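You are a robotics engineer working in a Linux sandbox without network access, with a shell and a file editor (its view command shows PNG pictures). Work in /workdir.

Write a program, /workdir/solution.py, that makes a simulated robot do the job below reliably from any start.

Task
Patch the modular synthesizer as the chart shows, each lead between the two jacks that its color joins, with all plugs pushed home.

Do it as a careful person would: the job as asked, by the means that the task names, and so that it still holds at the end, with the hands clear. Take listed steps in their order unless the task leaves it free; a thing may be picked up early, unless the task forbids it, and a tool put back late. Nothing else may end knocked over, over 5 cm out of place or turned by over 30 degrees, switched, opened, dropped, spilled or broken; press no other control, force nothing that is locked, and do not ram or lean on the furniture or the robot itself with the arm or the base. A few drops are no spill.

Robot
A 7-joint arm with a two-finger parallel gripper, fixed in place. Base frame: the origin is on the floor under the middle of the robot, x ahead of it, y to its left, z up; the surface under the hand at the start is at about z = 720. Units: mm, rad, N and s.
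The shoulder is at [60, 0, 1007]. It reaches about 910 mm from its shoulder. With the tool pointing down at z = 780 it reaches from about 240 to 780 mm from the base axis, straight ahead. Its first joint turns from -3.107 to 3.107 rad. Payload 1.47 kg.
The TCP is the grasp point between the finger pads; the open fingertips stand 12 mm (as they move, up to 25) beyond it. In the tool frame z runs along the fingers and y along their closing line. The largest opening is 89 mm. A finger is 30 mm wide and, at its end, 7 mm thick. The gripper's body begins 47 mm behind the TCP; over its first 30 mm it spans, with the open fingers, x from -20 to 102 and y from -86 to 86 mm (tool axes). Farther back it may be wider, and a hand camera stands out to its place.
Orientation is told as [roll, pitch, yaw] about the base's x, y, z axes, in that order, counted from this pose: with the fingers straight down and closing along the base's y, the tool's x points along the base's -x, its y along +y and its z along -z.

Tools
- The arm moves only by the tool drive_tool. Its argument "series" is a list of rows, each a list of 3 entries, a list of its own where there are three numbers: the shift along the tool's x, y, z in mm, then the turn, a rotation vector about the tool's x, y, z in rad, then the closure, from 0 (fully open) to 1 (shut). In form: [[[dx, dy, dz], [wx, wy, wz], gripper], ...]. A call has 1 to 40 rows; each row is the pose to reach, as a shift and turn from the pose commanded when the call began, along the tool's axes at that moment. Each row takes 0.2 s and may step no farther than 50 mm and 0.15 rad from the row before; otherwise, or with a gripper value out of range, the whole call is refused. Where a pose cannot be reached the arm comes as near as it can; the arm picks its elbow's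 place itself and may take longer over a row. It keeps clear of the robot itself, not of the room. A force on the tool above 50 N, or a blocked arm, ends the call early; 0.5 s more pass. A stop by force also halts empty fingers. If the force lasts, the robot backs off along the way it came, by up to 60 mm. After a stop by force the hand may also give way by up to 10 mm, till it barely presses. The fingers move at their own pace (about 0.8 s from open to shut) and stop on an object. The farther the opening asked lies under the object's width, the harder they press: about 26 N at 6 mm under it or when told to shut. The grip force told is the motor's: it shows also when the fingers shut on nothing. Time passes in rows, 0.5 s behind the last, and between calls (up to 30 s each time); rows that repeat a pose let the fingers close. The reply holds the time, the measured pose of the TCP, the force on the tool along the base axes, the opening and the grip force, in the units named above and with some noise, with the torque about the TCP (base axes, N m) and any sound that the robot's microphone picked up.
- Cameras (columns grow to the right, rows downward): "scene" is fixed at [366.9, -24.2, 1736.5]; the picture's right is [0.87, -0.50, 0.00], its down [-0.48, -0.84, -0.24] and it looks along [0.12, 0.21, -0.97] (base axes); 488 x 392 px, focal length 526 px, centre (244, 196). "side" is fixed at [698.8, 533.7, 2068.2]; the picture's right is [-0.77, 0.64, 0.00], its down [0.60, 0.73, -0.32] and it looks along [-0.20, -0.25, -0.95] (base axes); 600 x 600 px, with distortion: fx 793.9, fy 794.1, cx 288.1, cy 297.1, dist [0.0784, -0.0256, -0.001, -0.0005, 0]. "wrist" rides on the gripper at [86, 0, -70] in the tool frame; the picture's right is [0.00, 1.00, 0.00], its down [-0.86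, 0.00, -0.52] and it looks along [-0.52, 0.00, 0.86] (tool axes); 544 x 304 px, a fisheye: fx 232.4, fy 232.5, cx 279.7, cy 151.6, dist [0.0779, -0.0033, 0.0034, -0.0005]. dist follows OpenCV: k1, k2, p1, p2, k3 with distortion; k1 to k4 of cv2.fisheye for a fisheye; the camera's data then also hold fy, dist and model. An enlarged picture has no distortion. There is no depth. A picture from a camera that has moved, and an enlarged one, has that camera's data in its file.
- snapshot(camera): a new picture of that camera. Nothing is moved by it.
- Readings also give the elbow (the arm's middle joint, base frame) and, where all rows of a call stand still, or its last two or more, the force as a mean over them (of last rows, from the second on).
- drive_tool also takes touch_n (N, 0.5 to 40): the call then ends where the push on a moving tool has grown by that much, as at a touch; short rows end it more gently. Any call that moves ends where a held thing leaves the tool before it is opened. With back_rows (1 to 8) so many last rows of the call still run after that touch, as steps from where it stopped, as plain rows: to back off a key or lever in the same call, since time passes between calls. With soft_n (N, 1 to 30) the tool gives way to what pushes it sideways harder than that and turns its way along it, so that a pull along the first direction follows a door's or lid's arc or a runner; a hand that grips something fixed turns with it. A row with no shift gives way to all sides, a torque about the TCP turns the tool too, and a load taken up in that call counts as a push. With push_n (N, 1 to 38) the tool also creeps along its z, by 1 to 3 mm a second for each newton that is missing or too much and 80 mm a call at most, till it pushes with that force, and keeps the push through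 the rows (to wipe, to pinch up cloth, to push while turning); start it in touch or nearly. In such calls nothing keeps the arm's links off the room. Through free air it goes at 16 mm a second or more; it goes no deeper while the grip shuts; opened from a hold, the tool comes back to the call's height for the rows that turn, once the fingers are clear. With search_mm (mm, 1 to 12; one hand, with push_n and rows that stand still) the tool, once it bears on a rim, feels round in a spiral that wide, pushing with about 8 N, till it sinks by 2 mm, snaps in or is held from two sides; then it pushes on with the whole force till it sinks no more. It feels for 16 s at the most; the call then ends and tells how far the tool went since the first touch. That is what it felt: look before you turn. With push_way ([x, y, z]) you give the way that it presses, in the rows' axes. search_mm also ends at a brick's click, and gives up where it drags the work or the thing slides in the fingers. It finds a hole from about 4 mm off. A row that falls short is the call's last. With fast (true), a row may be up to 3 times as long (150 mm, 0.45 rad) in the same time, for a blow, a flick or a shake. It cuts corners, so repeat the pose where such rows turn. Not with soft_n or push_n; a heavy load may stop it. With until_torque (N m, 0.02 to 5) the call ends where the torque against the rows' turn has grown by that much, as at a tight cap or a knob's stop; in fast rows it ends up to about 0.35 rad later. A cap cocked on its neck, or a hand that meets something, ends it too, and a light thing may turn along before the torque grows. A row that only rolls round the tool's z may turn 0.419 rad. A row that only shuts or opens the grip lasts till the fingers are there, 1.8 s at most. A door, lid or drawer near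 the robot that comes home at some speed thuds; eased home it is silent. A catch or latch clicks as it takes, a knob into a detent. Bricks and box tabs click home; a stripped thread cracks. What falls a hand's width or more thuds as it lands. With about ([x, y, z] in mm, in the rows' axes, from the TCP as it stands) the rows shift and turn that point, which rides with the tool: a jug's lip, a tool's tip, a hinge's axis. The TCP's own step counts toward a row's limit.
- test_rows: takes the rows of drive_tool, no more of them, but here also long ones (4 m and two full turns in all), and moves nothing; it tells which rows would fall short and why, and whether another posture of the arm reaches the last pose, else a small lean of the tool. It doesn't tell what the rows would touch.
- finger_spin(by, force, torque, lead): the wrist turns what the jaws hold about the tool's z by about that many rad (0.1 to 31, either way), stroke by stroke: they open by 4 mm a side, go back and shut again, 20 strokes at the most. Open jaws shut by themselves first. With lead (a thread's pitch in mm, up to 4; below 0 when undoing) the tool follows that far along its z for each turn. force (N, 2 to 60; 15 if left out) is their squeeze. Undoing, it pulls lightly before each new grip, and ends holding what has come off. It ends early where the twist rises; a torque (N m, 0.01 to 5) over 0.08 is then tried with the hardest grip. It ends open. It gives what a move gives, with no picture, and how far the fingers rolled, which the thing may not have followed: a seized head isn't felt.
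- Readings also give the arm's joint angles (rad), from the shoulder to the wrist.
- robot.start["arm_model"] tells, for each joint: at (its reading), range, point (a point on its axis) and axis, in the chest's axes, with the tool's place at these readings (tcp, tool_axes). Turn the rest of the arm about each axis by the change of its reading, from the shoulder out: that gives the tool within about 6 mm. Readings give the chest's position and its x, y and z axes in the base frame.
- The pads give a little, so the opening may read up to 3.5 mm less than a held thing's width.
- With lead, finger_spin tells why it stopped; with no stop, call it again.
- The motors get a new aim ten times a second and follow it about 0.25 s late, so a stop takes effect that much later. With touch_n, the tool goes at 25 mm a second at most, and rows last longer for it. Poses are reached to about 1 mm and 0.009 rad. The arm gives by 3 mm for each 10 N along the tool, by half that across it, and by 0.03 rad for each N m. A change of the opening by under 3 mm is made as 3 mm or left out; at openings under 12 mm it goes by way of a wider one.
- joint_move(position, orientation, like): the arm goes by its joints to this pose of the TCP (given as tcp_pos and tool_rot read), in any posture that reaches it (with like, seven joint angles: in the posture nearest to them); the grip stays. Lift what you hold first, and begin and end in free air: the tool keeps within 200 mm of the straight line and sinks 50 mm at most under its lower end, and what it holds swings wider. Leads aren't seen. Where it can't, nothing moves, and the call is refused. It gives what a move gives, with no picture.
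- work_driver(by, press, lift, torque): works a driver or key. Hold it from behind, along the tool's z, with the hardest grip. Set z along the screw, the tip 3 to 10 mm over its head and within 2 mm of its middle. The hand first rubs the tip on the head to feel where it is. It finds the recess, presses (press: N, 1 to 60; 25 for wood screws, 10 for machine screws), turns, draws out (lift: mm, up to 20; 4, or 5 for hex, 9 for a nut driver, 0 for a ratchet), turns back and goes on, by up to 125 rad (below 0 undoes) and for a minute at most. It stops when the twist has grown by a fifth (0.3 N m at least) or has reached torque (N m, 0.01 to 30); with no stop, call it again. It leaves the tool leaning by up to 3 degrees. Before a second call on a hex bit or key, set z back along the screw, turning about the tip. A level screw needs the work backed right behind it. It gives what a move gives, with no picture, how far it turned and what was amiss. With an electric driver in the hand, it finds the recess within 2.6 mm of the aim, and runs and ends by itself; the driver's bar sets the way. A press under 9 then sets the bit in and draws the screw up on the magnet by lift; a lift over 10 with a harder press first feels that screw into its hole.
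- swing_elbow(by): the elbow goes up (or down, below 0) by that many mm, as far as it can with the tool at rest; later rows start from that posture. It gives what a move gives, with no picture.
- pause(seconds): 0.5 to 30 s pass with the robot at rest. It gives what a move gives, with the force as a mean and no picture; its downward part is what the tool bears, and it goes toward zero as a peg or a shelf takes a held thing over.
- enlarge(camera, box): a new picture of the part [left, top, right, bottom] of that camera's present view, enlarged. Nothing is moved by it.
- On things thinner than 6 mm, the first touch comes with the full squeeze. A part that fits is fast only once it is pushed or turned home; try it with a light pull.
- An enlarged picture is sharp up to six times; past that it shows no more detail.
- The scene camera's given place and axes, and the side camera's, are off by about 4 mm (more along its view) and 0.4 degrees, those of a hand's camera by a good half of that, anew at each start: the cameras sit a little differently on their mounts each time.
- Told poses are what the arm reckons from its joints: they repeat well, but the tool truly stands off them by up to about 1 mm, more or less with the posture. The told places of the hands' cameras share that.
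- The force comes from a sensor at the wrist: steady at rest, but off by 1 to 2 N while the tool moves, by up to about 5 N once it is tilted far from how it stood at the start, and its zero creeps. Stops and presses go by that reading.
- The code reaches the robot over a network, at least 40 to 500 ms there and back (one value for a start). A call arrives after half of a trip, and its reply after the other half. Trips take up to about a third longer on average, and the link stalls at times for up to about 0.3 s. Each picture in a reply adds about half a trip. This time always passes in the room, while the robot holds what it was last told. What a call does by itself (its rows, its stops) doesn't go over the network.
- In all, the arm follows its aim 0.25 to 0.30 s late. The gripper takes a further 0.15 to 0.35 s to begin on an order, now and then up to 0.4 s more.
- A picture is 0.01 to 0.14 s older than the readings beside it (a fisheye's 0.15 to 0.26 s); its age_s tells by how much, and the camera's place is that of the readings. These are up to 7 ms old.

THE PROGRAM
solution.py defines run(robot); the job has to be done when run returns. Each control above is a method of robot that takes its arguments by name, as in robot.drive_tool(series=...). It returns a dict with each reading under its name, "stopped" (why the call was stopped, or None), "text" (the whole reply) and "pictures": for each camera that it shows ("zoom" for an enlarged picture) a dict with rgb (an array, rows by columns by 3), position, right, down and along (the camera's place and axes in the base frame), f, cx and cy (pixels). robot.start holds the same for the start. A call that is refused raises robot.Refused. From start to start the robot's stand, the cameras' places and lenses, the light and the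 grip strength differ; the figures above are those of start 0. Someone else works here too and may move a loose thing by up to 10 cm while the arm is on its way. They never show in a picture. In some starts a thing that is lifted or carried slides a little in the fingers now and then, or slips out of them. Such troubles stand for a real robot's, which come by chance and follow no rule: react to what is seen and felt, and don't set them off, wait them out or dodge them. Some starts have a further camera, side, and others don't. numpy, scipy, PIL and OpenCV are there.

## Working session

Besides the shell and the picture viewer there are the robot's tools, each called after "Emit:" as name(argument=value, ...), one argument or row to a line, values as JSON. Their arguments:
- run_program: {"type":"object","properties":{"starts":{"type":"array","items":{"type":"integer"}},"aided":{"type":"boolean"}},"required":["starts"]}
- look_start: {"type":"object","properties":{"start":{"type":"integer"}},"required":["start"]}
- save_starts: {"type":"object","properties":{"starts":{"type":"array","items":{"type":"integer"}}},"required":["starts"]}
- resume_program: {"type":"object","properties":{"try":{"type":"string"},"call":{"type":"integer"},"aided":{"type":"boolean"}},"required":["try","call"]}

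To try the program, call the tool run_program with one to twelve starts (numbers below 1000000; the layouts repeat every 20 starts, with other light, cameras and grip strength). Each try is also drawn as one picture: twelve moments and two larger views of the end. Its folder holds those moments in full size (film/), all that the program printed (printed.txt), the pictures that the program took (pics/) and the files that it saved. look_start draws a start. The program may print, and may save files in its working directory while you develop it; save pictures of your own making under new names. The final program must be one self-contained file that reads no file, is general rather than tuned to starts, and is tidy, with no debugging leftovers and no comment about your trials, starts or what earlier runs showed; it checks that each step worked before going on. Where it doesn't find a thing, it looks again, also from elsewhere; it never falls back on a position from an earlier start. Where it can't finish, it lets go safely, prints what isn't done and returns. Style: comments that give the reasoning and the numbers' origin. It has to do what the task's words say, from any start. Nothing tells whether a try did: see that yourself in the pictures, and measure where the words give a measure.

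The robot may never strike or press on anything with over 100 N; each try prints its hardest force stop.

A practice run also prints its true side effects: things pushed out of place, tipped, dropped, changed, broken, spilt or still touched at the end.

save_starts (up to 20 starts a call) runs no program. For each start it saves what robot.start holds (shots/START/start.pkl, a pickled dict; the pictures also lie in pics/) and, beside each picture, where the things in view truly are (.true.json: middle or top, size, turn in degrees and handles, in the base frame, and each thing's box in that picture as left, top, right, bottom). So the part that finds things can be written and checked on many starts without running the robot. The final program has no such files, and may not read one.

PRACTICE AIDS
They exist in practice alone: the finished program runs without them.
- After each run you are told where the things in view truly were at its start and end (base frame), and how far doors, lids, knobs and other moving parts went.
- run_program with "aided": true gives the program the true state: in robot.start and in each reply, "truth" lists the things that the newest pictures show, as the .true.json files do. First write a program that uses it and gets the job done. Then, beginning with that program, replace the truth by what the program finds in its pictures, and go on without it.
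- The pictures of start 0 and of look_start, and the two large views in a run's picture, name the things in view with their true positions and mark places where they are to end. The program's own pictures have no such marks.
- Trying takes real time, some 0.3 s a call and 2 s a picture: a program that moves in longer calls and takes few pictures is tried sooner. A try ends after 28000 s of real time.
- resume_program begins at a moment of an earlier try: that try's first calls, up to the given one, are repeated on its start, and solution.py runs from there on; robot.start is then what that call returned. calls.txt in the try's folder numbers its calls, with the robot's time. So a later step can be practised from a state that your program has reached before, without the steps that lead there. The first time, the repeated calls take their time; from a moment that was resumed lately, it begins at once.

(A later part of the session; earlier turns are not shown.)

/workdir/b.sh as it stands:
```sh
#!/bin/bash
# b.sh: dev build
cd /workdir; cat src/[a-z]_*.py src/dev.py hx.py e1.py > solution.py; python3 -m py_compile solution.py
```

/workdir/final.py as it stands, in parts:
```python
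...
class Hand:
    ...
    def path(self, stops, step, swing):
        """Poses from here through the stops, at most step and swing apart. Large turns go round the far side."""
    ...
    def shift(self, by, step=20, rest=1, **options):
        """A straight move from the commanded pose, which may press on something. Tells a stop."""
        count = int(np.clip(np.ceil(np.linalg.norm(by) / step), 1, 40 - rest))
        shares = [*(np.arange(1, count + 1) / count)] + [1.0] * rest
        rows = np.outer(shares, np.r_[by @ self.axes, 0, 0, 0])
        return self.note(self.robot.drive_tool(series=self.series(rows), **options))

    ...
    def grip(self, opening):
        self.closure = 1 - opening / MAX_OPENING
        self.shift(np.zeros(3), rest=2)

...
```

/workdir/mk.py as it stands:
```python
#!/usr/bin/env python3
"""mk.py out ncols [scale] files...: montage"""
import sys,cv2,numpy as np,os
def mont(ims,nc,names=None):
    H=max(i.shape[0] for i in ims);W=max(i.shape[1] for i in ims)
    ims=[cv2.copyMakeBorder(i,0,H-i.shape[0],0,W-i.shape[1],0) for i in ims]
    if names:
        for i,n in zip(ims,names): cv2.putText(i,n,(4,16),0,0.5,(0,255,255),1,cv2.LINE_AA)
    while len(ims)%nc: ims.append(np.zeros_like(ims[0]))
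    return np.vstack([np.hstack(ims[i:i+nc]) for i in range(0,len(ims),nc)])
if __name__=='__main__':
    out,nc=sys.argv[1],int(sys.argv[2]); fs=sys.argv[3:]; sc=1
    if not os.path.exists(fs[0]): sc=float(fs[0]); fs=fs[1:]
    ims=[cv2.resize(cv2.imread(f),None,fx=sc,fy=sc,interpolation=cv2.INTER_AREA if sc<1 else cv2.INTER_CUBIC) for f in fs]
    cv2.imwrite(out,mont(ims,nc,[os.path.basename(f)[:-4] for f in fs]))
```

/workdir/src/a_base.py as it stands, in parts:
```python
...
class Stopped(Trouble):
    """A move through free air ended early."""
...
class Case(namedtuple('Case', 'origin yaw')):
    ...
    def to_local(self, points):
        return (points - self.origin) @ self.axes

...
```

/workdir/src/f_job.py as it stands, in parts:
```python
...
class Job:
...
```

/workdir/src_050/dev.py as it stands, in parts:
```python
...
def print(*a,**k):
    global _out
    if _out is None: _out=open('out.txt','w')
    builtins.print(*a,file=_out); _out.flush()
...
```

Emit:
run_program(
  starts=[44,45,46,47,48,49,50,51,52,53,54,55],
)

```text
start 44: the program ran to its end; ended at 1189 s after 529 calls; force stops 0; side effects: none; picture: runs/050_start44/film.png
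truly, at the start (base frame, mm): red patch lead middle [338.0, 522.0, 732.0]; red patch plug middle [225.0, 441.0, 737.0], turned -45.0 degrees; red patch plug middle [257.0, 409.0, 737.0], turned -45.0 degrees; yellow patch lead middle [805.0, 55.0, 732.0]; yellow patch plug middle [692.0, -26.0, 737.0], turned -45.0 degrees; yellow patch plug middle [724.0, -58.0, 737.0], turned -45.0 degrees; green patch lead middle [406.0, 455.0, 732.0]; green patch plug middle [292.0, 374.0, 737.0], turned -45.0 degrees; green patch plug middle [324.0, 342.0, 737.0], turned -45.0 degrees; blue patch lead middle [737.0, 122.0, 732.0]; blue patch plug middle [625.0, 41.0, 737.0], turned -45.0 degrees; blue patch plug middle [656.0, 10.0, 737.0], turned -45.0 degrees; white patch lead middle [486.0, 156.0, 732.0]; white patch plug middle [373.0, 237.0, 737.0], turned -145.0 degrees; white patch plug middle [405.0, 269.0, 737.0], turned 62.0 degrees; modular synthesizer case middle [559.0, 276.0, 759.0], turned -45.0 degrees
truly, at the end (base frame, mm): red patch lead middle [520.0, 404.0, 796.0]; red patch plug middle [485.0, 366.0, 786.0], turned -131.0 degrees; red patch plug middle [527.0, 325.0, 786.0], turned -85.0 degrees; yellow patch lead middle [536.0, 368.0, 810.0]; yellow patch plug middle [568.0, 284.0, 786.0], turned -48.0 degrees; yellow patch plug middle [452.0, 333.0, 786.0], turned 19.0 degrees; green patch lead middle [574.0, 348.0, 815.0]; green patch plug middle [493.0, 291.0, 786.0], turned -33.0 degrees; green patch plug middle [609.0, 243.0, 786.0], turned -112.0 degrees; blue patch lead middle [632.0, 246.0, 829.0]; blue patch plug middle [534.0, 251.0, 786.0], turned -52.0 degrees; blue patch plug middle [615.0, 168.0, 786.0], turned 2.0 degrees; white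 patch lead middle [587.0, 283.0, 823.0]; white patch plug middle [649.0, 202.0, 786.0], turned 164.0 degrees; white patch plug middle [575.0, 209.0, 786.0], turned 94.0 degrees; modular synthesizer case middle [559.0, 276.0, 759.0], turned -45.0 degrees
All ten plugs are home.

start 45: the program ran to its end; ended at 1174 s after 522 calls; force stops 0; side effects: none; picture: runs/050_start45/film.png
truly, at the start (base frame, mm): red patch lead middle [303.0, 628.0, 732.0]; red patch plug middle [190.0, 547.0, 737.0], turned -45.0 degrees; red patch plug middle [222.0, 515.0, 737.0], turned -45.0 degrees; yellow patch lead middle [770.0, 161.0, 732.0]; yellow patch plug middle [657.0, 80.0, 737.0], turned -45.0 degrees; yellow patch plug middle [688.0, 48.0, 737.0], turned -45.0 degrees; green patch lead middle [370.0, 561.0, 732.0]; green patch plug middle [257.0, 480.0, 737.0], turned -45.0 degrees; green patch plug middle [289.0, 448.0, 737.0], turned -45.0 degrees; blue patch lead middle [702.0, 228.0, 732.0]; blue patch plug middle [589.0, 147.0, 737.0], turned -45.0 degrees; blue patch plug middle [621.0, 116.0, 737.0], turned -45.0 degrees; white patch lead middle [451.0, 262.0, 732.0]; white patch plug middle [338.0, 343.0, 737.0], turned -145.0 degrees; white patch plug middle [370.0, 375.0, 737.0], turned 62.0 degrees; modular synthesizer case middle [523.0, 382.0, 759.0], turned -45.0 degrees
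truly, at the end (base frame, mm): red patch lead middle [492.0, 511.0, 793.0]; red patch plug middle [450.0, 473.0, 786.0], turned -123.0 degrees; red patch plug middle [491.0, 432.0, 786.0], turned -75.0 degrees; yellow patch lead middle [501.0, 475.0, 812.0]; yellow patch plug middle [532.0, 391.0, 786.0], turned -21.0 degrees; yellow patch plug middle [416.0, 439.0, 787.0], turned 19.0 degrees; green patch lead middle [523.0, 455.0, 816.0]; green patch plug middle [457.0, 398.0, 786.0], turned -41.0 degrees; green patch plug middle [573.0, 350.0, 786.0], turned -82.0 degrees; blue patch lead middle [600.0, 348.0, 824.0]; blue patch plug middle [498.0, 357.0, 786.0], turned -43.0 degrees; blue patch plug middle [580.0, 274.0, 786.0], turned 1.0 degrees; white patch lead middle [552.0, 389.0, 828.0]; white patch plug middle [614.0, 309.0, 786.0], turned -178.0 degrees; white patch plug middle [539.0, 316.0, 786.0], turned 114.0 degrees; modular synthesizer case middle [524.0, 382.0, 759.0], turned -45.0 degrees
All ten plugs are home.

start 46: the program ran to its end; ended at 1207 s after 520 calls; force stops 0; side effects: none; picture: runs/050_start46/film.png
truly, at the start (base frame, mm): red patch lead middle [268.0, 522.0, 732.0]; red patch plug middle [155.0, 441.0, 737.0], turned -45.0 degrees; red patch plug middle [186.0, 409.0, 737.0], turned -45.0 degrees; yellow patch lead middle [734.0, 55.0, 732.0]; yellow patch plug middle [621.0, -26.0, 737.0], turned -45.0 degrees; yellow patch plug middle [653.0, -58.0, 737.0], turned -45.0 degrees; green patch lead middle [335.0, 455.0, 732.0]; green patch plug middle [222.0, 374.0, 737.0], turned -45.0 degrees; green patch plug middle [254.0, 342.0, 737.0], turned -45.0 degrees; blue patch lead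 middle [667.0, 122.0, 732.0]; blue patch plug middle [554.0, 41.0, 737.0], turned -45.0 degrees; blue patch plug middle [586.0, 10.0, 737.0], turned -45.0 degrees; white patch lead middle [415.0, 156.0, 732.0]; white patch plug middle [302.0, 237.0, 737.0], turned -145.0 degrees; white patch plug middle [334.0, 269.0, 737.0], turned 62.0 degrees; modular synthesizer case middle [488.0, 276.0, 759.0], turned -45.0 degrees
truly, at the end (base frame, mm): red patch lead middle [448.0, 408.0, 794.0]; red patch plug middle [415.0, 366.0, 786.0], turned -124.0 degrees; red patch plug middle [456.0, 326.0, 786.0], turned -74.0 degrees; yellow patch lead middle [469.0, 368.0, 812.0]; yellow patch plug middle [497.0, 284.0, 786.0], turned -46.0 degrees; yellow patch plug middle [381.0, 333.0, 786.0], turned 21.0 degrees; green patch lead middle [492.0, 347.0, 822.0]; green patch plug middle [422.0, 291.0, 786.0], turned -59.0 degrees; green patch plug middle [538.0, 243.0, 786.0], turned -67.0 degrees; blue patch lead middle [563.0, 241.0, 824.0]; blue patch plug middle [463.0, 251.0, 786.0], turned -47.0 degrees; blue patch plug middle [544.0, 168.0, 786.0], turned 1.0 degrees; white patch lead middle [535.0, 287.0, 828.0]; white patch plug middle [579.0, 202.0, 786.0], turned -179.0 degrees; white patch plug middle [504.0, 210.0, 786.0], turned 104.0 degrees; modular synthesizer case middle [488.0, 276.0, 759.0], turned -45.0 degrees
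All ten plugs are home.

start 47: the program ran to its end; ended at 1287 s after 529 calls; force stops 0; side effects: none; picture: runs/050_start47/film.png
truly, at the start (base frame, mm): red patch lead middle [197.0, 663.0, 732.0]; red patch plug middle [84.0, 582.0, 737.0], turned -45.0 degrees; red patch plug middle [116.0, 550.0, 737.0], turned -45.0 degrees; yellow patch lead middle [664.0, 197.0, 732.0]; yellow patch plug middle [551.0, 116.0, 737.0], turned -45.0 degrees; yellow patch plug middle [582.0, 84.0, 737.0], turned -45.0 degrees; green patch lead middle [264.0, 596.0, 732.0]; green patch plug middle [151.0, 515.0, 737.0], turned -45.0 degrees; green patch plug middle [183.0, 483.0, 737.0], turned -45.0 degrees; blue patch lead middle [596.0, 264.0, 732.0]; blue patch plug middle [483.0, 183.0, 737.0], turned -45.0 degrees; blue patch plug middle [515.0, 151.0, 737.0], turned -45.0 degrees; white patch lead middle [344.0, 298.0, 732.0]; white patch plug middle [232.0, 379.0, 737.0], turned -145.0 degrees; white patch plug middle [263.0, 410.0, 737.0], turned 62.0 degrees; modular synthesizer case middle [417.0, 417.0, 759.0], turned -45.0 degrees
truly, at the end (base frame, mm): red patch lead middle [346.0, 547.0, 795.0]; red patch plug middle [344.0, 508.0, 786.0], turned -111.0 degrees; red patch plug middle [385.0, 467.0, 786.0], turned -62.0 degrees; yellow patch lead middle [395.0, 510.0, 809.0]; yellow patch plug middle [426.0, 426.0, 786.0], turned -10.0 degrees; yellow patch plug middle [310.0, 474.0, 786.0], turned 28.0 degrees; green patch lead middle [411.0, 489.0, 815.0]; green patch plug middle [351.0, 433.0, 786.0], turned -32.0 degrees; green patch plug middle [467.0, 385.0, 786.0], turned -70.0 degrees; blue patch lead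 middle [493.0, 386.0, 824.0]; blue patch plug middle [392.0, 392.0, 786.0], turned -17.0 degrees; blue patch plug middle [474.0, 310.0, 786.0], turned 11.0 degrees; white patch lead middle [448.0, 425.0, 826.0]; white patch plug middle [508.0, 344.0, 786.0], turned 175.0 degrees; white patch plug middle [433.0, 351.0, 786.0], turned 94.0 degrees; modular synthesizer case middle [418.0, 417.0, 759.0], turned -45.0 degrees
All ten plugs are home.

start 48: the program ran to its end; ended at 1189 s after 517 calls; force stops 0; side effects: none; picture: runs/050_start48/film.png
truly, at the start (base frame, mm): red patch lead middle [303.0, 699.0, 732.0]; red patch plug middle [190.0, 618.0, 737.0], turned -45.0 degrees; red patch plug middle [222.0, 586.0, 737.0], turned -45.0 degrees; yellow patch lead middle [770.0, 232.0, 732.0]; yellow patch plug middle [657.0, 151.0, 737.0], turned -45.0 degrees; yellow patch plug middle [688.0, 119.0, 737.0], turned -45.0 degrees; green patch lead middle [370.0, 632.0, 732.0]; green patch plug middle [257.0, 551.0, 737.0], turned -45.0 degrees; green patch plug middle [289.0, 519.0, 737.0], turned -45.0 degrees; blue patch lead middle [702.0, 299.0, 732.0]; blue patch plug middle [589.0, 218.0, 737.0], turned -45.0 degrees; blue patch plug middle [621.0, 186.0, 737.0], turned -45.0 degrees; white patch lead middle [451.0, 333.0, 732.0]; white patch plug middle [338.0, 414.0, 737.0], turned -145.0 degrees; white patch plug middle [370.0, 446.0, 737.0], turned 62.0 degrees; modular synthesizer case middle [523.0, 452.0, 759.0], turned -45.0 degrees
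truly, at the end (base frame, mm): red patch lead middle [484.0, 584.0, 795.0]; red patch plug middle [450.0, 543.0, 786.0], turned -124.0 degrees; red patch plug middle [491.0, 502.0, 786.0], turned -63.0 degrees; yellow patch lead middle [489.0, 556.0, 821.0]; yellow patch plug middle [532.0, 461.0, 786.0], turned -10.0 degrees; yellow patch plug middle [416.0, 509.0, 786.0], turned 28.0 degrees; green patch lead middle [514.0, 516.0, 823.0]; green patch plug middle [457.0, 468.0, 786.0], turned -49.0 degrees; green patch plug middle [573.0, 420.0, 786.0], turned -56.0 degrees; blue patch lead middle [599.0, 421.0, 824.0]; blue patch plug middle [499.0, 427.0, 786.0], turned -15.0 degrees; blue patch plug middle [580.0, 345.0, 786.0], turned 2.0 degrees; white patch lead middle [550.0, 460.0, 832.0]; white patch plug middle [614.0, 379.0, 786.0], turned 173.0 degrees; white patch plug middle [540.0, 386.0, 786.0], turned 99.0 degrees; modular synthesizer case middle [524.0, 453.0, 759.0], turned -45.0 degrees
All ten plugs are home.

start 49: the program ran to its end; ended at 1168 s after 519 calls; force stops 0; side effects: none; picture: runs/050_start49/film.png
truly, at the start (base frame, mm): red patch lead middle [232.0, 557.0, 732.0]; red patch plug middle [119.0, 476.0, 737.0], turned -45.0 degrees; red patch plug middle [151.0, 444.0, 737.0], turned -45.0 degrees; yellow patch lead middle [699.0, 91.0, 732.0]; yellow patch plug middle [586.0, 9.0, 737.0], turned -45.0 degrees; yellow patch plug middle [618.0, -22.0, 737.0], turned -45.0 degrees; green patch lead middle [300.0, 490.0, 732.0]; green patch plug middle [186.0, 409.0, 737.0], turned -45.0 degrees; green patch plug middle [218.0, 377.0, 737.0], turned -45.0 degrees; blue patch lead middle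 [631.0, 158.0, 732.0]; blue patch plug middle [519.0, 77.0, 737.0], turned -45.0 degrees; blue patch plug middle [550.0, 45.0, 737.0], turned -45.0 degrees; white patch lead middle [380.0, 191.0, 732.0]; white patch plug middle [267.0, 273.0, 737.0], turned -145.0 degrees; white patch plug middle [299.0, 304.0, 737.0], turned 62.0 degrees; modular synthesizer case middle [453.0, 311.0, 759.0], turned -45.0 degrees
truly, at the end (base frame, mm): red patch lead middle [419.0, 441.0, 793.0]; red patch plug middle [380.0, 402.0, 786.0], turned -123.0 degrees; red patch plug middle [421.0, 361.0, 787.0], turned -75.0 degrees; yellow patch lead middle [434.0, 403.0, 812.0]; yellow patch plug middle [462.0, 320.0, 786.0], turned -19.0 degrees; yellow patch plug middle [346.0, 368.0, 786.0], turned 20.0 degrees; green patch lead middle [454.0, 385.0, 816.0]; green patch plug middle [387.0, 327.0, 786.0], turned -40.0 degrees; green patch plug middle [503.0, 279.0, 786.0], turned -85.0 degrees; blue patch lead middle [529.0, 278.0, 824.0]; blue patch plug middle [428.0, 286.0, 786.0], turned -35.0 degrees; blue patch plug middle [509.0, 204.0, 786.0], turned 1.0 degrees; white patch lead middle [488.0, 320.0, 827.0]; white patch plug middle [543.0, 238.0, 786.0], turned 164.0 degrees; white patch plug middle [469.0, 245.0, 786.0], turned 94.0 degrees; modular synthesizer case middle [453.0, 311.0, 759.0], turned -45.0 degrees
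All ten plugs are home.

start 50: the program ran to its end; ended at 1218 s after 528 calls; force stops 0; side effects: none; picture: runs/050_start50/film.png
truly, at the start (base frame, mm): red patch lead middle [338.0, 522.0, 732.0]; red patch plug middle [225.0, 441.0, 737.0], turned -45.0 degrees; red patch plug middle [257.0, 409.0, 737.0], turned -45.0 degrees; yellow patch lead middle [805.0, 55.0, 732.0]; yellow patch plug middle [692.0, -26.0, 737.0], turned -45.0 degrees; yellow patch plug middle [724.0, -58.0, 737.0], turned -45.0 degrees; green patch lead middle [406.0, 455.0, 732.0]; green patch plug middle [292.0, 374.0, 737.0], turned -45.0 degrees; green patch plug middle [324.0, 342.0, 737.0], turned -45.0 degrees; blue patch lead middle [737.0, 122.0, 732.0]; blue patch plug middle [625.0, 41.0, 737.0], turned -45.0 degrees; blue patch plug middle [656.0, 10.0, 737.0], turned -45.0 degrees; white patch lead middle [486.0, 156.0, 732.0]; white patch plug middle [373.0, 237.0, 737.0], turned -145.0 degrees; white patch plug middle [405.0, 269.0, 737.0], turned 62.0 degrees
truly, at the end (base frame, mm): red patch lead middle [520.0, 406.0, 796.0]; red patch plug middle [486.0, 366.0, 786.0], turned -131.0 degrees; red patch plug middle [527.0, 325.0, 786.0], turned -72.0 degrees; yellow patch lead middle [539.0, 368.0, 813.0]; yellow patch plug middle [568.0, 284.0, 786.0], turned -34.0 degrees; yellow patch plug middle [452.0, 333.0, 786.0], turned 20.0 degrees; green patch lead middle [572.0, 349.0, 818.0]; green patch plug middle [493.0, 291.0, 786.0], turned -51.0 degrees; green patch plug middle [609.0, 243.0, 786.0], turned -91.0 degrees; blue patch lead middle [638.0, 233.0, 826.0]; blue patch plug middle [534.0, 250.0, 786.0], turned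 -39.0 degrees; blue patch plug middle [615.0, 168.0, 786.0], turned 1.0 degrees; white patch lead middle [586.0, 282.0, 828.0]; white patch plug middle [650.0, 202.0, 786.0], turned -177.0 degrees; white patch plug middle [575.0, 209.0, 786.0], turned 112.0 degrees; modular synthesizer case middle [559.0, 276.0, 759.0], turned -45.0 degrees
All ten plugs are home.

start 51: the program ran to its end; ended at 1189 s after 521 calls; force stops 0; side effects: none; picture: runs/050_start51/film.png
truly, at the start (base frame, mm): red patch lead middle [303.0, 628.0, 732.0]; red patch plug middle [190.0, 547.0, 737.0], turned -45.0 degrees; red patch plug middle [222.0, 515.0, 737.0], turned -45.0 degrees; yellow patch lead middle [770.0, 161.0, 732.0]; yellow patch plug middle [657.0, 80.0, 737.0], turned -45.0 degrees; yellow patch plug middle [688.0, 48.0, 737.0], turned -45.0 degrees; green patch lead middle [370.0, 561.0, 732.0]; green patch plug middle [257.0, 480.0, 737.0], turned -45.0 degrees; green patch plug middle [289.0, 448.0, 737.0], turned -45.0 degrees; blue patch lead middle [702.0, 228.0, 732.0]; blue patch plug middle [589.0, 147.0, 737.0], turned -45.0 degrees; blue patch plug middle [621.0, 116.0, 737.0], turned -45.0 degrees; white patch lead middle [451.0, 262.0, 732.0]; white patch plug middle [338.0, 343.0, 737.0], turned -145.0 degrees; white patch plug middle [370.0, 375.0, 737.0], turned 62.0 degrees
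truly, at the end (base frame, mm): red patch lead middle [483.0, 514.0, 794.0]; red patch plug middle [450.0, 473.0, 786.0], turned -122.0 degrees; red patch plug middle [491.0, 432.0, 786.0], turned -57.0 degrees; yellow patch lead middle [501.0, 476.0, 813.0]; yellow patch plug middle [532.0, 391.0, 786.0], turned -20.0 degrees; yellow patch plug middle [416.0, 439.0, 786.0], turned 18.0 degrees; green patch lead middle [523.0, 455.0, 817.0]; green patch plug middle [457.0, 398.0, 786.0], turned -41.0 degrees; green patch plug middle [573.0, 350.0, 786.0], turned -79.0 degrees; blue patch lead middle [600.0, 349.0, 824.0]; blue patch plug middle [498.0, 357.0, 786.0], turned -31.0 degrees; blue patch plug middle [580.0, 274.0, 786.0], turned 1.0 degrees; white patch lead middle [553.0, 389.0, 828.0]; white patch plug middle [614.0, 309.0, 786.0], turned -178.0 degrees; white patch plug middle [539.0, 316.0, 786.0], turned 107.0 degrees; modular synthesizer case middle [524.0, 382.0, 759.0], turned -45.0 degrees
All ten plugs are home.

start 52: the program ran to its end; ended at 1324 s after 526 calls; force stops 0; side effects: none; picture: runs/050_start52/film.png
truly, at the start (base frame, mm): red patch lead middle [303.0, 699.0, 732.0]; red patch plug middle [190.0, 618.0, 737.0], turned -45.0 degrees; red patch plug middle [222.0, 586.0, 737.0], turned -45.0 degrees; yellow patch lead middle [770.0, 232.0, 732.0]; yellow patch plug middle [657.0, 151.0, 737.0], turned -45.0 degrees; yellow patch plug middle [688.0, 119.0, 737.0], turned -45.0 degrees; green patch lead middle [370.0, 632.0, 732.0]; green patch plug middle [257.0, 551.0, 737.0], turned -45.0 degrees; green patch plug middle [289.0, 519.0, 737.0], turned -45.0 degrees; blue patch lead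 middle [702.0, 299.0, 732.0]; blue patch plug middle [589.0, 218.0, 737.0], turned -45.0 degrees; blue patch plug middle [621.0, 186.0, 737.0], turned -45.0 degrees; white patch lead middle [451.0, 333.0, 732.0]; white patch plug middle [338.0, 414.0, 737.0], turned -145.0 degrees; white patch plug middle [370.0, 446.0, 737.0], turned 62.0 degrees
truly, at the end (base frame, mm): red patch lead middle [484.0, 585.0, 795.0]; red patch plug middle [450.0, 543.0, 786.0], turned -123.0 degrees; red patch plug middle [491.0, 502.0, 786.0], turned -65.0 degrees; yellow patch lead middle [501.0, 545.0, 818.0]; yellow patch plug middle [532.0, 461.0, 786.0], turned -30.0 degrees; yellow patch plug middle [416.0, 509.0, 786.0], turned 25.0 degrees; green patch lead middle [519.0, 526.0, 821.0]; green patch plug middle [457.0, 468.0, 786.0], turned -49.0 degrees; green patch plug middle [573.0, 420.0, 786.0], turned -58.0 degrees; blue patch lead middle [599.0, 420.0, 824.0]; blue patch plug middle [499.0, 427.0, 786.0], turned -30.0 degrees; blue patch plug middle [580.0, 345.0, 786.0], turned 1.0 degrees; white patch lead middle [551.0, 460.0, 832.0]; white patch plug middle [614.0, 379.0, 786.0], turned -168.0 degrees; white patch plug middle [539.0, 386.0, 786.0], turned 103.0 degrees; modular synthesizer case middle [524.0, 453.0, 759.0], turned -45.0 degrees
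All ten plugs are home.

start 53: the program ran to its end; ended at 1188 s after 509 calls; force stops 0; side effects: none; picture: runs/050_start53/film.png
truly, at the start (base frame, mm): red patch lead middle [232.0, 557.0, 732.0]; red patch plug middle [119.0, 476.0, 737.0], turned -45.0 degrees; red patch plug middle [151.0, 444.0, 737.0], turned -45.0 degrees; yellow patch lead middle [699.0, 91.0, 732.0]; yellow patch plug middle [586.0, 9.0, 737.0], turned -45.0 degrees; yellow patch plug middle [618.0, -22.0, 737.0], turned -45.0 degrees; green patch lead middle [300.0, 490.0, 732.0]; green patch plug middle [186.0, 409.0, 737.0], turned -45.0 degrees; green patch plug middle [218.0, 377.0, 737.0], turned -45.0 degrees; blue patch lead middle [631.0, 158.0, 732.0]; blue patch plug middle [519.0, 77.0, 737.0], turned -45.0 degrees; blue patch plug middle [550.0, 45.0, 737.0], turned -45.0 degrees; white patch lead middle [380.0, 191.0, 732.0]; white patch plug middle [267.0, 273.0, 737.0], turned -145.0 degrees; white patch plug middle [299.0, 304.0, 737.0], turned 62.0 degrees
truly, at the end (base frame, mm): red patch lead middle [416.0, 442.0, 794.0]; red patch plug middle [379.0, 402.0, 786.0], turned -123.0 degrees; red patch plug middle [420.0, 361.0, 786.0], turned -75.0 degrees; yellow patch lead middle [435.0, 403.0, 814.0]; yellow patch plug middle [461.0, 320.0, 786.0], turned -36.0 degrees; yellow patch plug middle [346.0, 368.0, 786.0], turned 21.0 degrees; green patch lead middle [451.0, 384.0, 820.0]; green patch plug middle [387.0, 327.0, 786.0], turned -31.0 degrees; green patch plug middle [502.0, 279.0, 786.0], turned -83.0 degrees; blue patch lead middle [529.0, 277.0, 824.0]; blue patch plug middle [428.0, 286.0, 786.0], turned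 -41.0 degrees; blue patch plug middle [509.0, 204.0, 786.0], turned 1.0 degrees; white patch lead middle [493.0, 322.0, 829.0]; white patch plug middle [543.0, 238.0, 786.0], turned 164.0 degrees; white patch plug middle [469.0, 245.0, 786.0], turned 94.0 degrees; modular synthesizer case middle [453.0, 311.0, 759.0], turned -45.0 degrees
All ten plugs are home.

start 54: the program ran to its end; ended at 1140 s after 526 calls; force stops 0; side effects: none; picture: runs/050_start54/film.png
truly, at the start (base frame, mm): red patch lead middle [338.0, 522.0, 732.0]; red patch plug middle [225.0, 441.0, 737.0], turned -45.0 degrees; red patch plug middle [257.0, 409.0, 737.0], turned -45.0 degrees; yellow patch lead middle [805.0, 55.0, 732.0]; yellow patch plug middle [692.0, -26.0, 737.0], turned -45.0 degrees; yellow patch plug middle [724.0, -58.0, 737.0], turned -45.0 degrees; green patch lead middle [406.0, 455.0, 732.0]; green patch plug middle [292.0, 374.0, 737.0], turned -45.0 degrees; green patch plug middle [324.0, 342.0, 737.0], turned -45.0 degrees; blue patch lead middle [737.0, 122.0, 732.0]; blue patch plug middle [625.0, 41.0, 737.0], turned -45.0 degrees; blue patch plug middle [656.0, 10.0, 737.0], turned -45.0 degrees; white patch lead middle [486.0, 156.0, 732.0]; white patch plug middle [373.0, 237.0, 737.0], turned -145.0 degrees; white patch plug middle [405.0, 269.0, 737.0], turned 62.0 degrees; modular synthesizer case middle [559.0, 276.0, 759.0], turned -45.0 degrees
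truly, at the end (base frame, mm): red patch lead middle [519.0, 406.0, 797.0]; red patch plug middle [486.0, 366.0, 786.0], turned -131.0 degrees; red patch plug middle [527.0, 325.0, 786.0], turned -70.0 degrees; yellow patch lead middle [537.0, 368.0, 811.0]; yellow patch plug middle [568.0, 284.0, 786.0], turned -35.0 degrees; yellow patch plug middle [452.0, 332.0, 786.0], turned 18.0 degrees; green patch lead middle [574.0, 349.0, 816.0]; green patch plug middle [493.0, 291.0, 786.0], turned -32.0 degrees; green patch plug middle [609.0, 243.0, 786.0], turned -99.0 degrees; blue patch lead middle [635.0, 240.0, 824.0]; blue patch plug middle [534.0, 250.0, 786.0], turned -36.0 degrees; blue patch plug middle [616.0, 168.0, 786.0], turned 1.0 degrees; white patch lead middle [586.0, 283.0, 824.0]; white patch plug middle [650.0, 202.0, 786.0], turned 165.0 degrees; white patch plug middle [575.0, 209.0, 786.0], turned 94.0 degrees; modular synthesizer case middle [559.0, 276.0, 759.0], turned -45.0 degrees
All ten plugs are home.

start 55: the program ran to its end; ended at 1200 s after 533 calls; force stops 0; side effects: none; picture: runs/050_start55/film.png
truly, at the start (base frame, mm): red patch lead middle [303.0, 628.0, 732.0]; red patch plug middle [190.0, 547.0, 737.0], turned -45.0 degrees; red patch plug middle [222.0, 515.0, 737.0], turned -45.0 degrees; yellow patch lead middle [770.0, 161.0, 732.0]; yellow patch plug middle [657.0, 80.0, 737.0], turned -45.0 degrees; yellow patch plug middle [688.0, 48.0, 737.0], turned -45.0 degrees; green patch lead middle [370.0, 561.0, 732.0]; green patch plug middle [257.0, 480.0, 737.0], turned -45.0 degrees; green patch plug middle [289.0, 448.0, 737.0], turned -45.0 degrees; blue patch lead middle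 [702.0, 228.0, 732.0]; blue patch plug middle [589.0, 147.0, 737.0], turned -45.0 degrees; blue patch plug middle [621.0, 116.0, 737.0], turned -45.0 degrees; white patch lead middle [451.0, 262.0, 732.0]; white patch plug middle [338.0, 343.0, 737.0], turned -145.0 degrees; white patch plug middle [370.0, 375.0, 737.0], turned 62.0 degrees; modular synthesizer case middle [523.0, 382.0, 759.0], turned -45.0 degrees
truly, at the end (base frame, mm): red patch lead middle [486.0, 514.0, 794.0]; red patch plug middle [450.0, 473.0, 786.0], turned -123.0 degrees; red patch plug middle [491.0, 432.0, 786.0], turned -67.0 degrees; yellow patch lead middle [503.0, 475.0, 813.0]; yellow patch plug middle [532.0, 391.0, 786.0], turned -29.0 degrees; yellow patch plug middle [416.0, 439.0, 786.0], turned 18.0 degrees; green patch lead middle [522.0, 456.0, 817.0]; green patch plug middle [457.0, 398.0, 786.0], turned -40.0 degrees; green patch plug middle [573.0, 350.0, 786.0], turned -67.0 degrees; blue patch lead middle [602.0, 342.0, 825.0]; blue patch plug middle [498.0, 357.0, 786.0], turned -30.0 degrees; blue patch plug middle [580.0, 275.0, 786.0], turned 1.0 degrees; white patch lead middle [555.0, 391.0, 828.0]; white patch plug middle [614.0, 309.0, 786.0], turned 164.0 degrees; white patch plug middle [539.0, 316.0, 786.0], turned 93.0 degrees; modular synthesizer case middle [524.0, 382.0, 759.0], turned -45.0 degrees
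All ten plugs are home.
```

```bash
cd /workdir; ls runs/050_start44 runs/050_start44/film; ls runs/050_start44/pics | wc -l; head -5 runs/050_start44/calls.txt | cut -c1-250; for s in $(seq 44 55); do echo "$s: $(cat runs/050_start$s/printed.txt | tr '\n' '|')"; done
```

```text
runs/050_start44:
calls.txt
film
film.png
pics
printed.txt
solution.py

runs/050_start44/film:
00_0s.png
01_39s.png
02_79s.png
03_121s.png
04_175s.png
05_259s.png
06_371s.png
07_539s.png
08_751s.png
09_881s.png
10_1030s.png
11_1189s.png
174
1 3.2 s drive_tool
2 4.2 s drive_tool
3 7.8 s joint_move
4 7.9 s test_rows
5 12.6 s drive_tool
44: All ten plugs are home.|
45: All ten plugs are home.|
46: All ten plugs are home.|
47: All ten plugs are home.|
48: All ten plugs are home.|
49: All ten plugs are home.|
50: All ten plugs are home.|
51: All ten plugs are home.|
52: All ten plugs are home.|
53: All ten plugs are home.|
54: All ten plugs are home.|
55: All ten plugs are home.|
```

View /workdir/runs/050_start52/film.png

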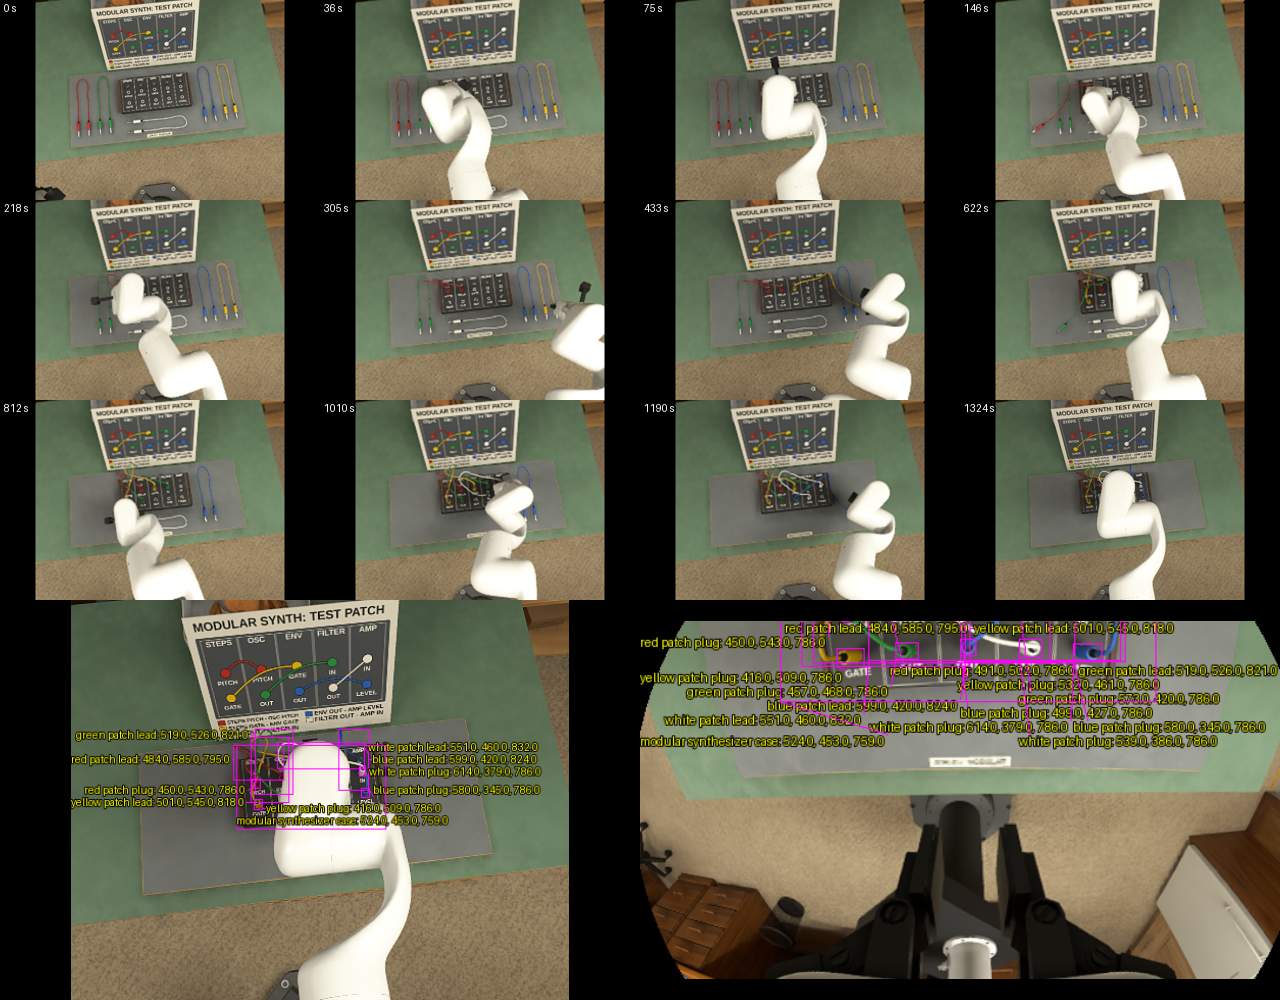

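```bash
cd /workdir; ls runs/050_start44/pics | tail -8; python3 - <<'EOF'
import glob,cv2,numpy as np
from mk import mont
ims=[];names=[]
for s in range(44,56):
    f=sorted(glob.glob(f'runs/050_start{s}/pics/*zoom*.png'))
    im=cv2.imread(f[-1]); ims.append(cv2.resize(im,(420,420),interpolation=cv2.INTER_AREA)); names.append(str(s))
cv2.imwrite('v/a.png',mont(ims,4,names))
EOF
```

```text
570_zoom.json
570_zoom.png
573_zoom.json
573_zoom.png
577_zoom.json
577_zoom.png
580_zoom.json
580_zoom.png
```

View /workdir/v/a.png

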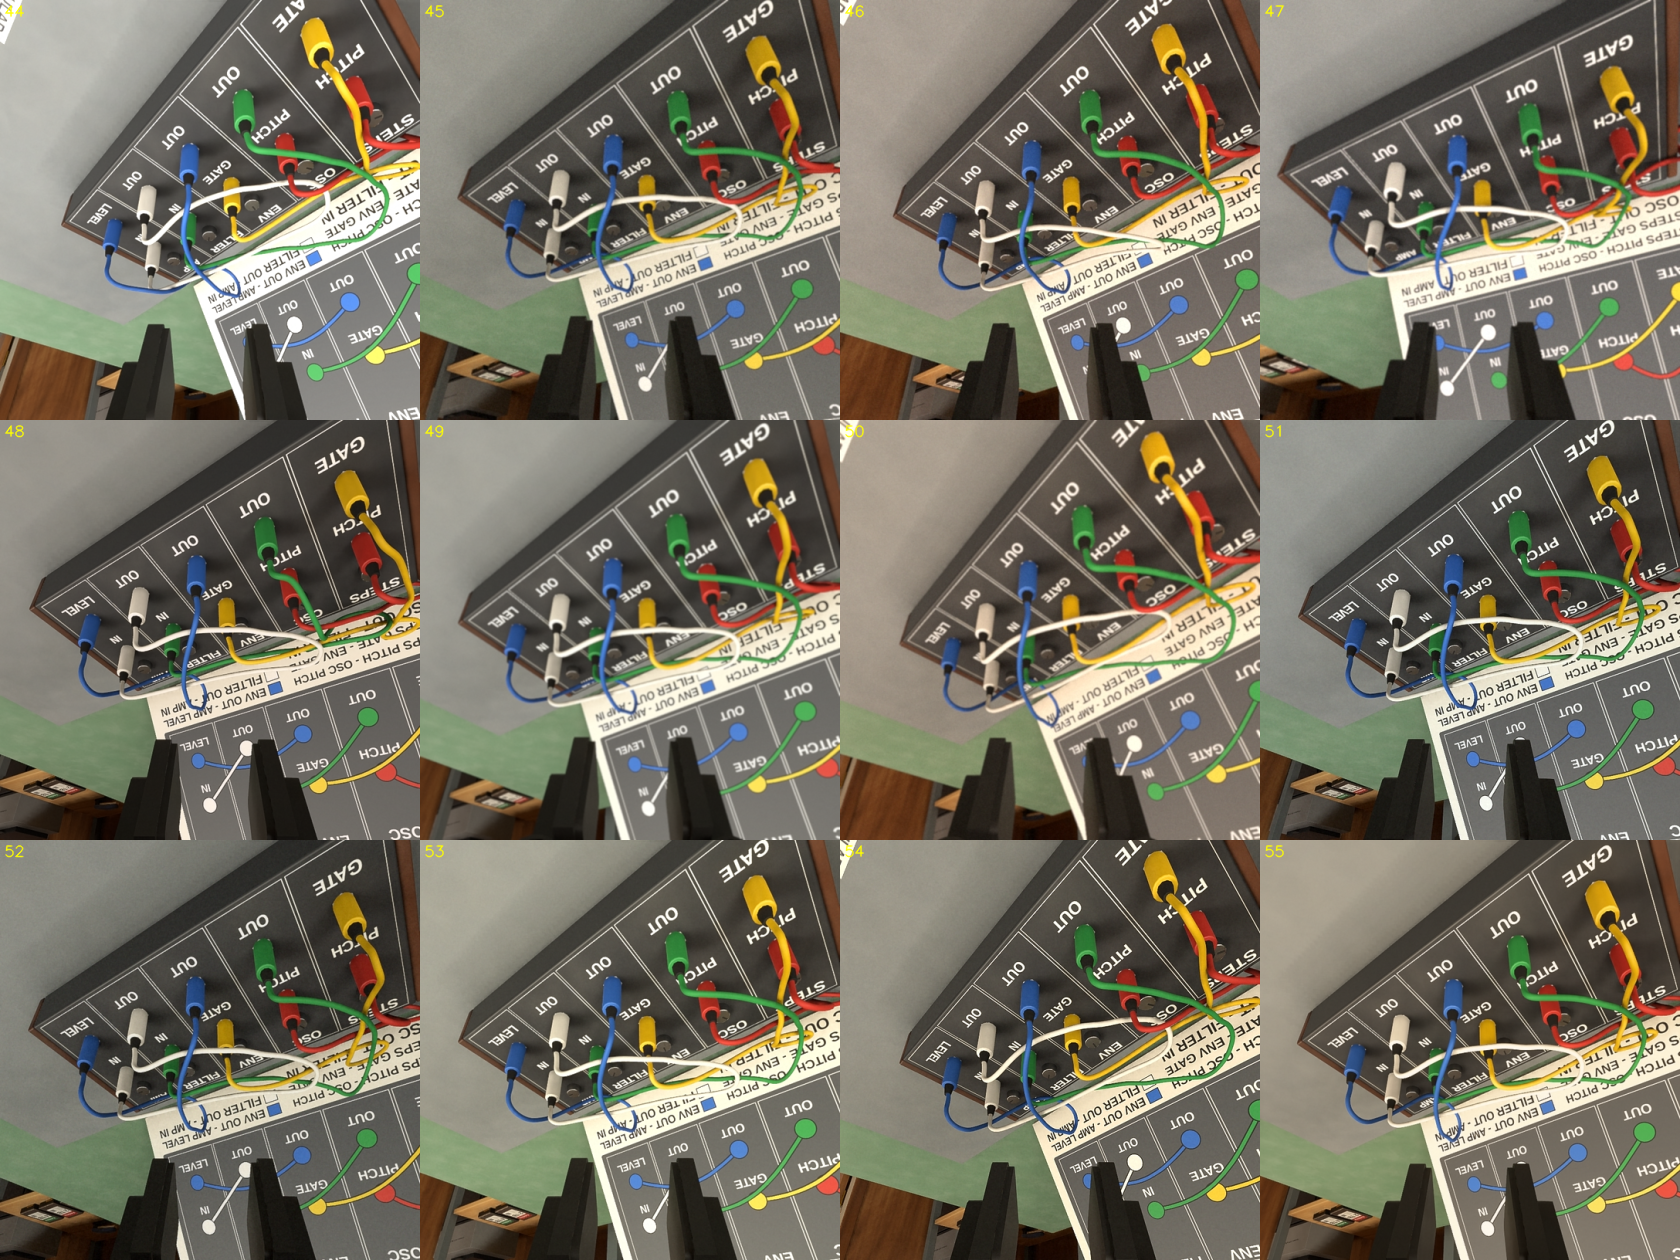

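```bash
cd /workdir; cat > inj.py <<'EOF'

import os
VARIANTS=eval(open('/workdir/variants.txt').read())
def claim():
    for i in range(len(VARIANTS)):
        try: os.mkdir(f'/workdir/inj/{i}'); return VARIANTS[i]
        except FileExistsError: pass
    return VARIANTS[0]
Job.dev=lambda *a:None
_haul=Job.haul; _plug_one=Job.plug_one
Job.variant=None
def plug_one(self,colour):
    if self.variant is None:
        self.variant=claim(); print('VARIANT',self.variant)
    self.now=(colour,list(self.filled.values()).count(colour))
    return _plug_one(self,colour)
def haul(self,*stops):
    phase={'swing_down':'a','plug_one':'b','aim':'c'}.get(sys._getframe(1).f_code.co_name)
    if self.variant and (*self.now,phase)==self.variant[:3]:
        poses=self.hand.path(stops,12,0.125); n=max(1,round(self.variant[3]*len(poses))); self.variant=()
        _haul(self,*poses[:n:2],poses[n-1])
        self.hand.grip(30); self.hand.shift(np.zeros(3),rest=3); self.hand.grip(0)
        print('DROPPED at',np.round(self.case.to_local(self.hand.p)),self.hand.width)
        raise Stopped('a move was stopped: the held thing left the tool')
    return _haul(self,*stops)
Job.haul=haul; Job.plug_one=plug_one
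EOF
cat > variants.txt <<'EOF'
[('red',0,'a',0.3),('red',1,'b',0.5),('yellow',0,'b',0.7),('yellow',1,'a',0.6),('green',0,'c',1.0),('green',1,'b',0.8),
 ('white',0,'a',0.2),('white',1,'a',0.7),('white',1,'b',0.4),('blue',0,'b',0.5),('blue',1,'a',0.15),('blue',1,'c',1.0)]
EOF
cp inj.py e1.py; rm -rf inj; mkdir inj; ./b.sh
```

```text
(no output)
```

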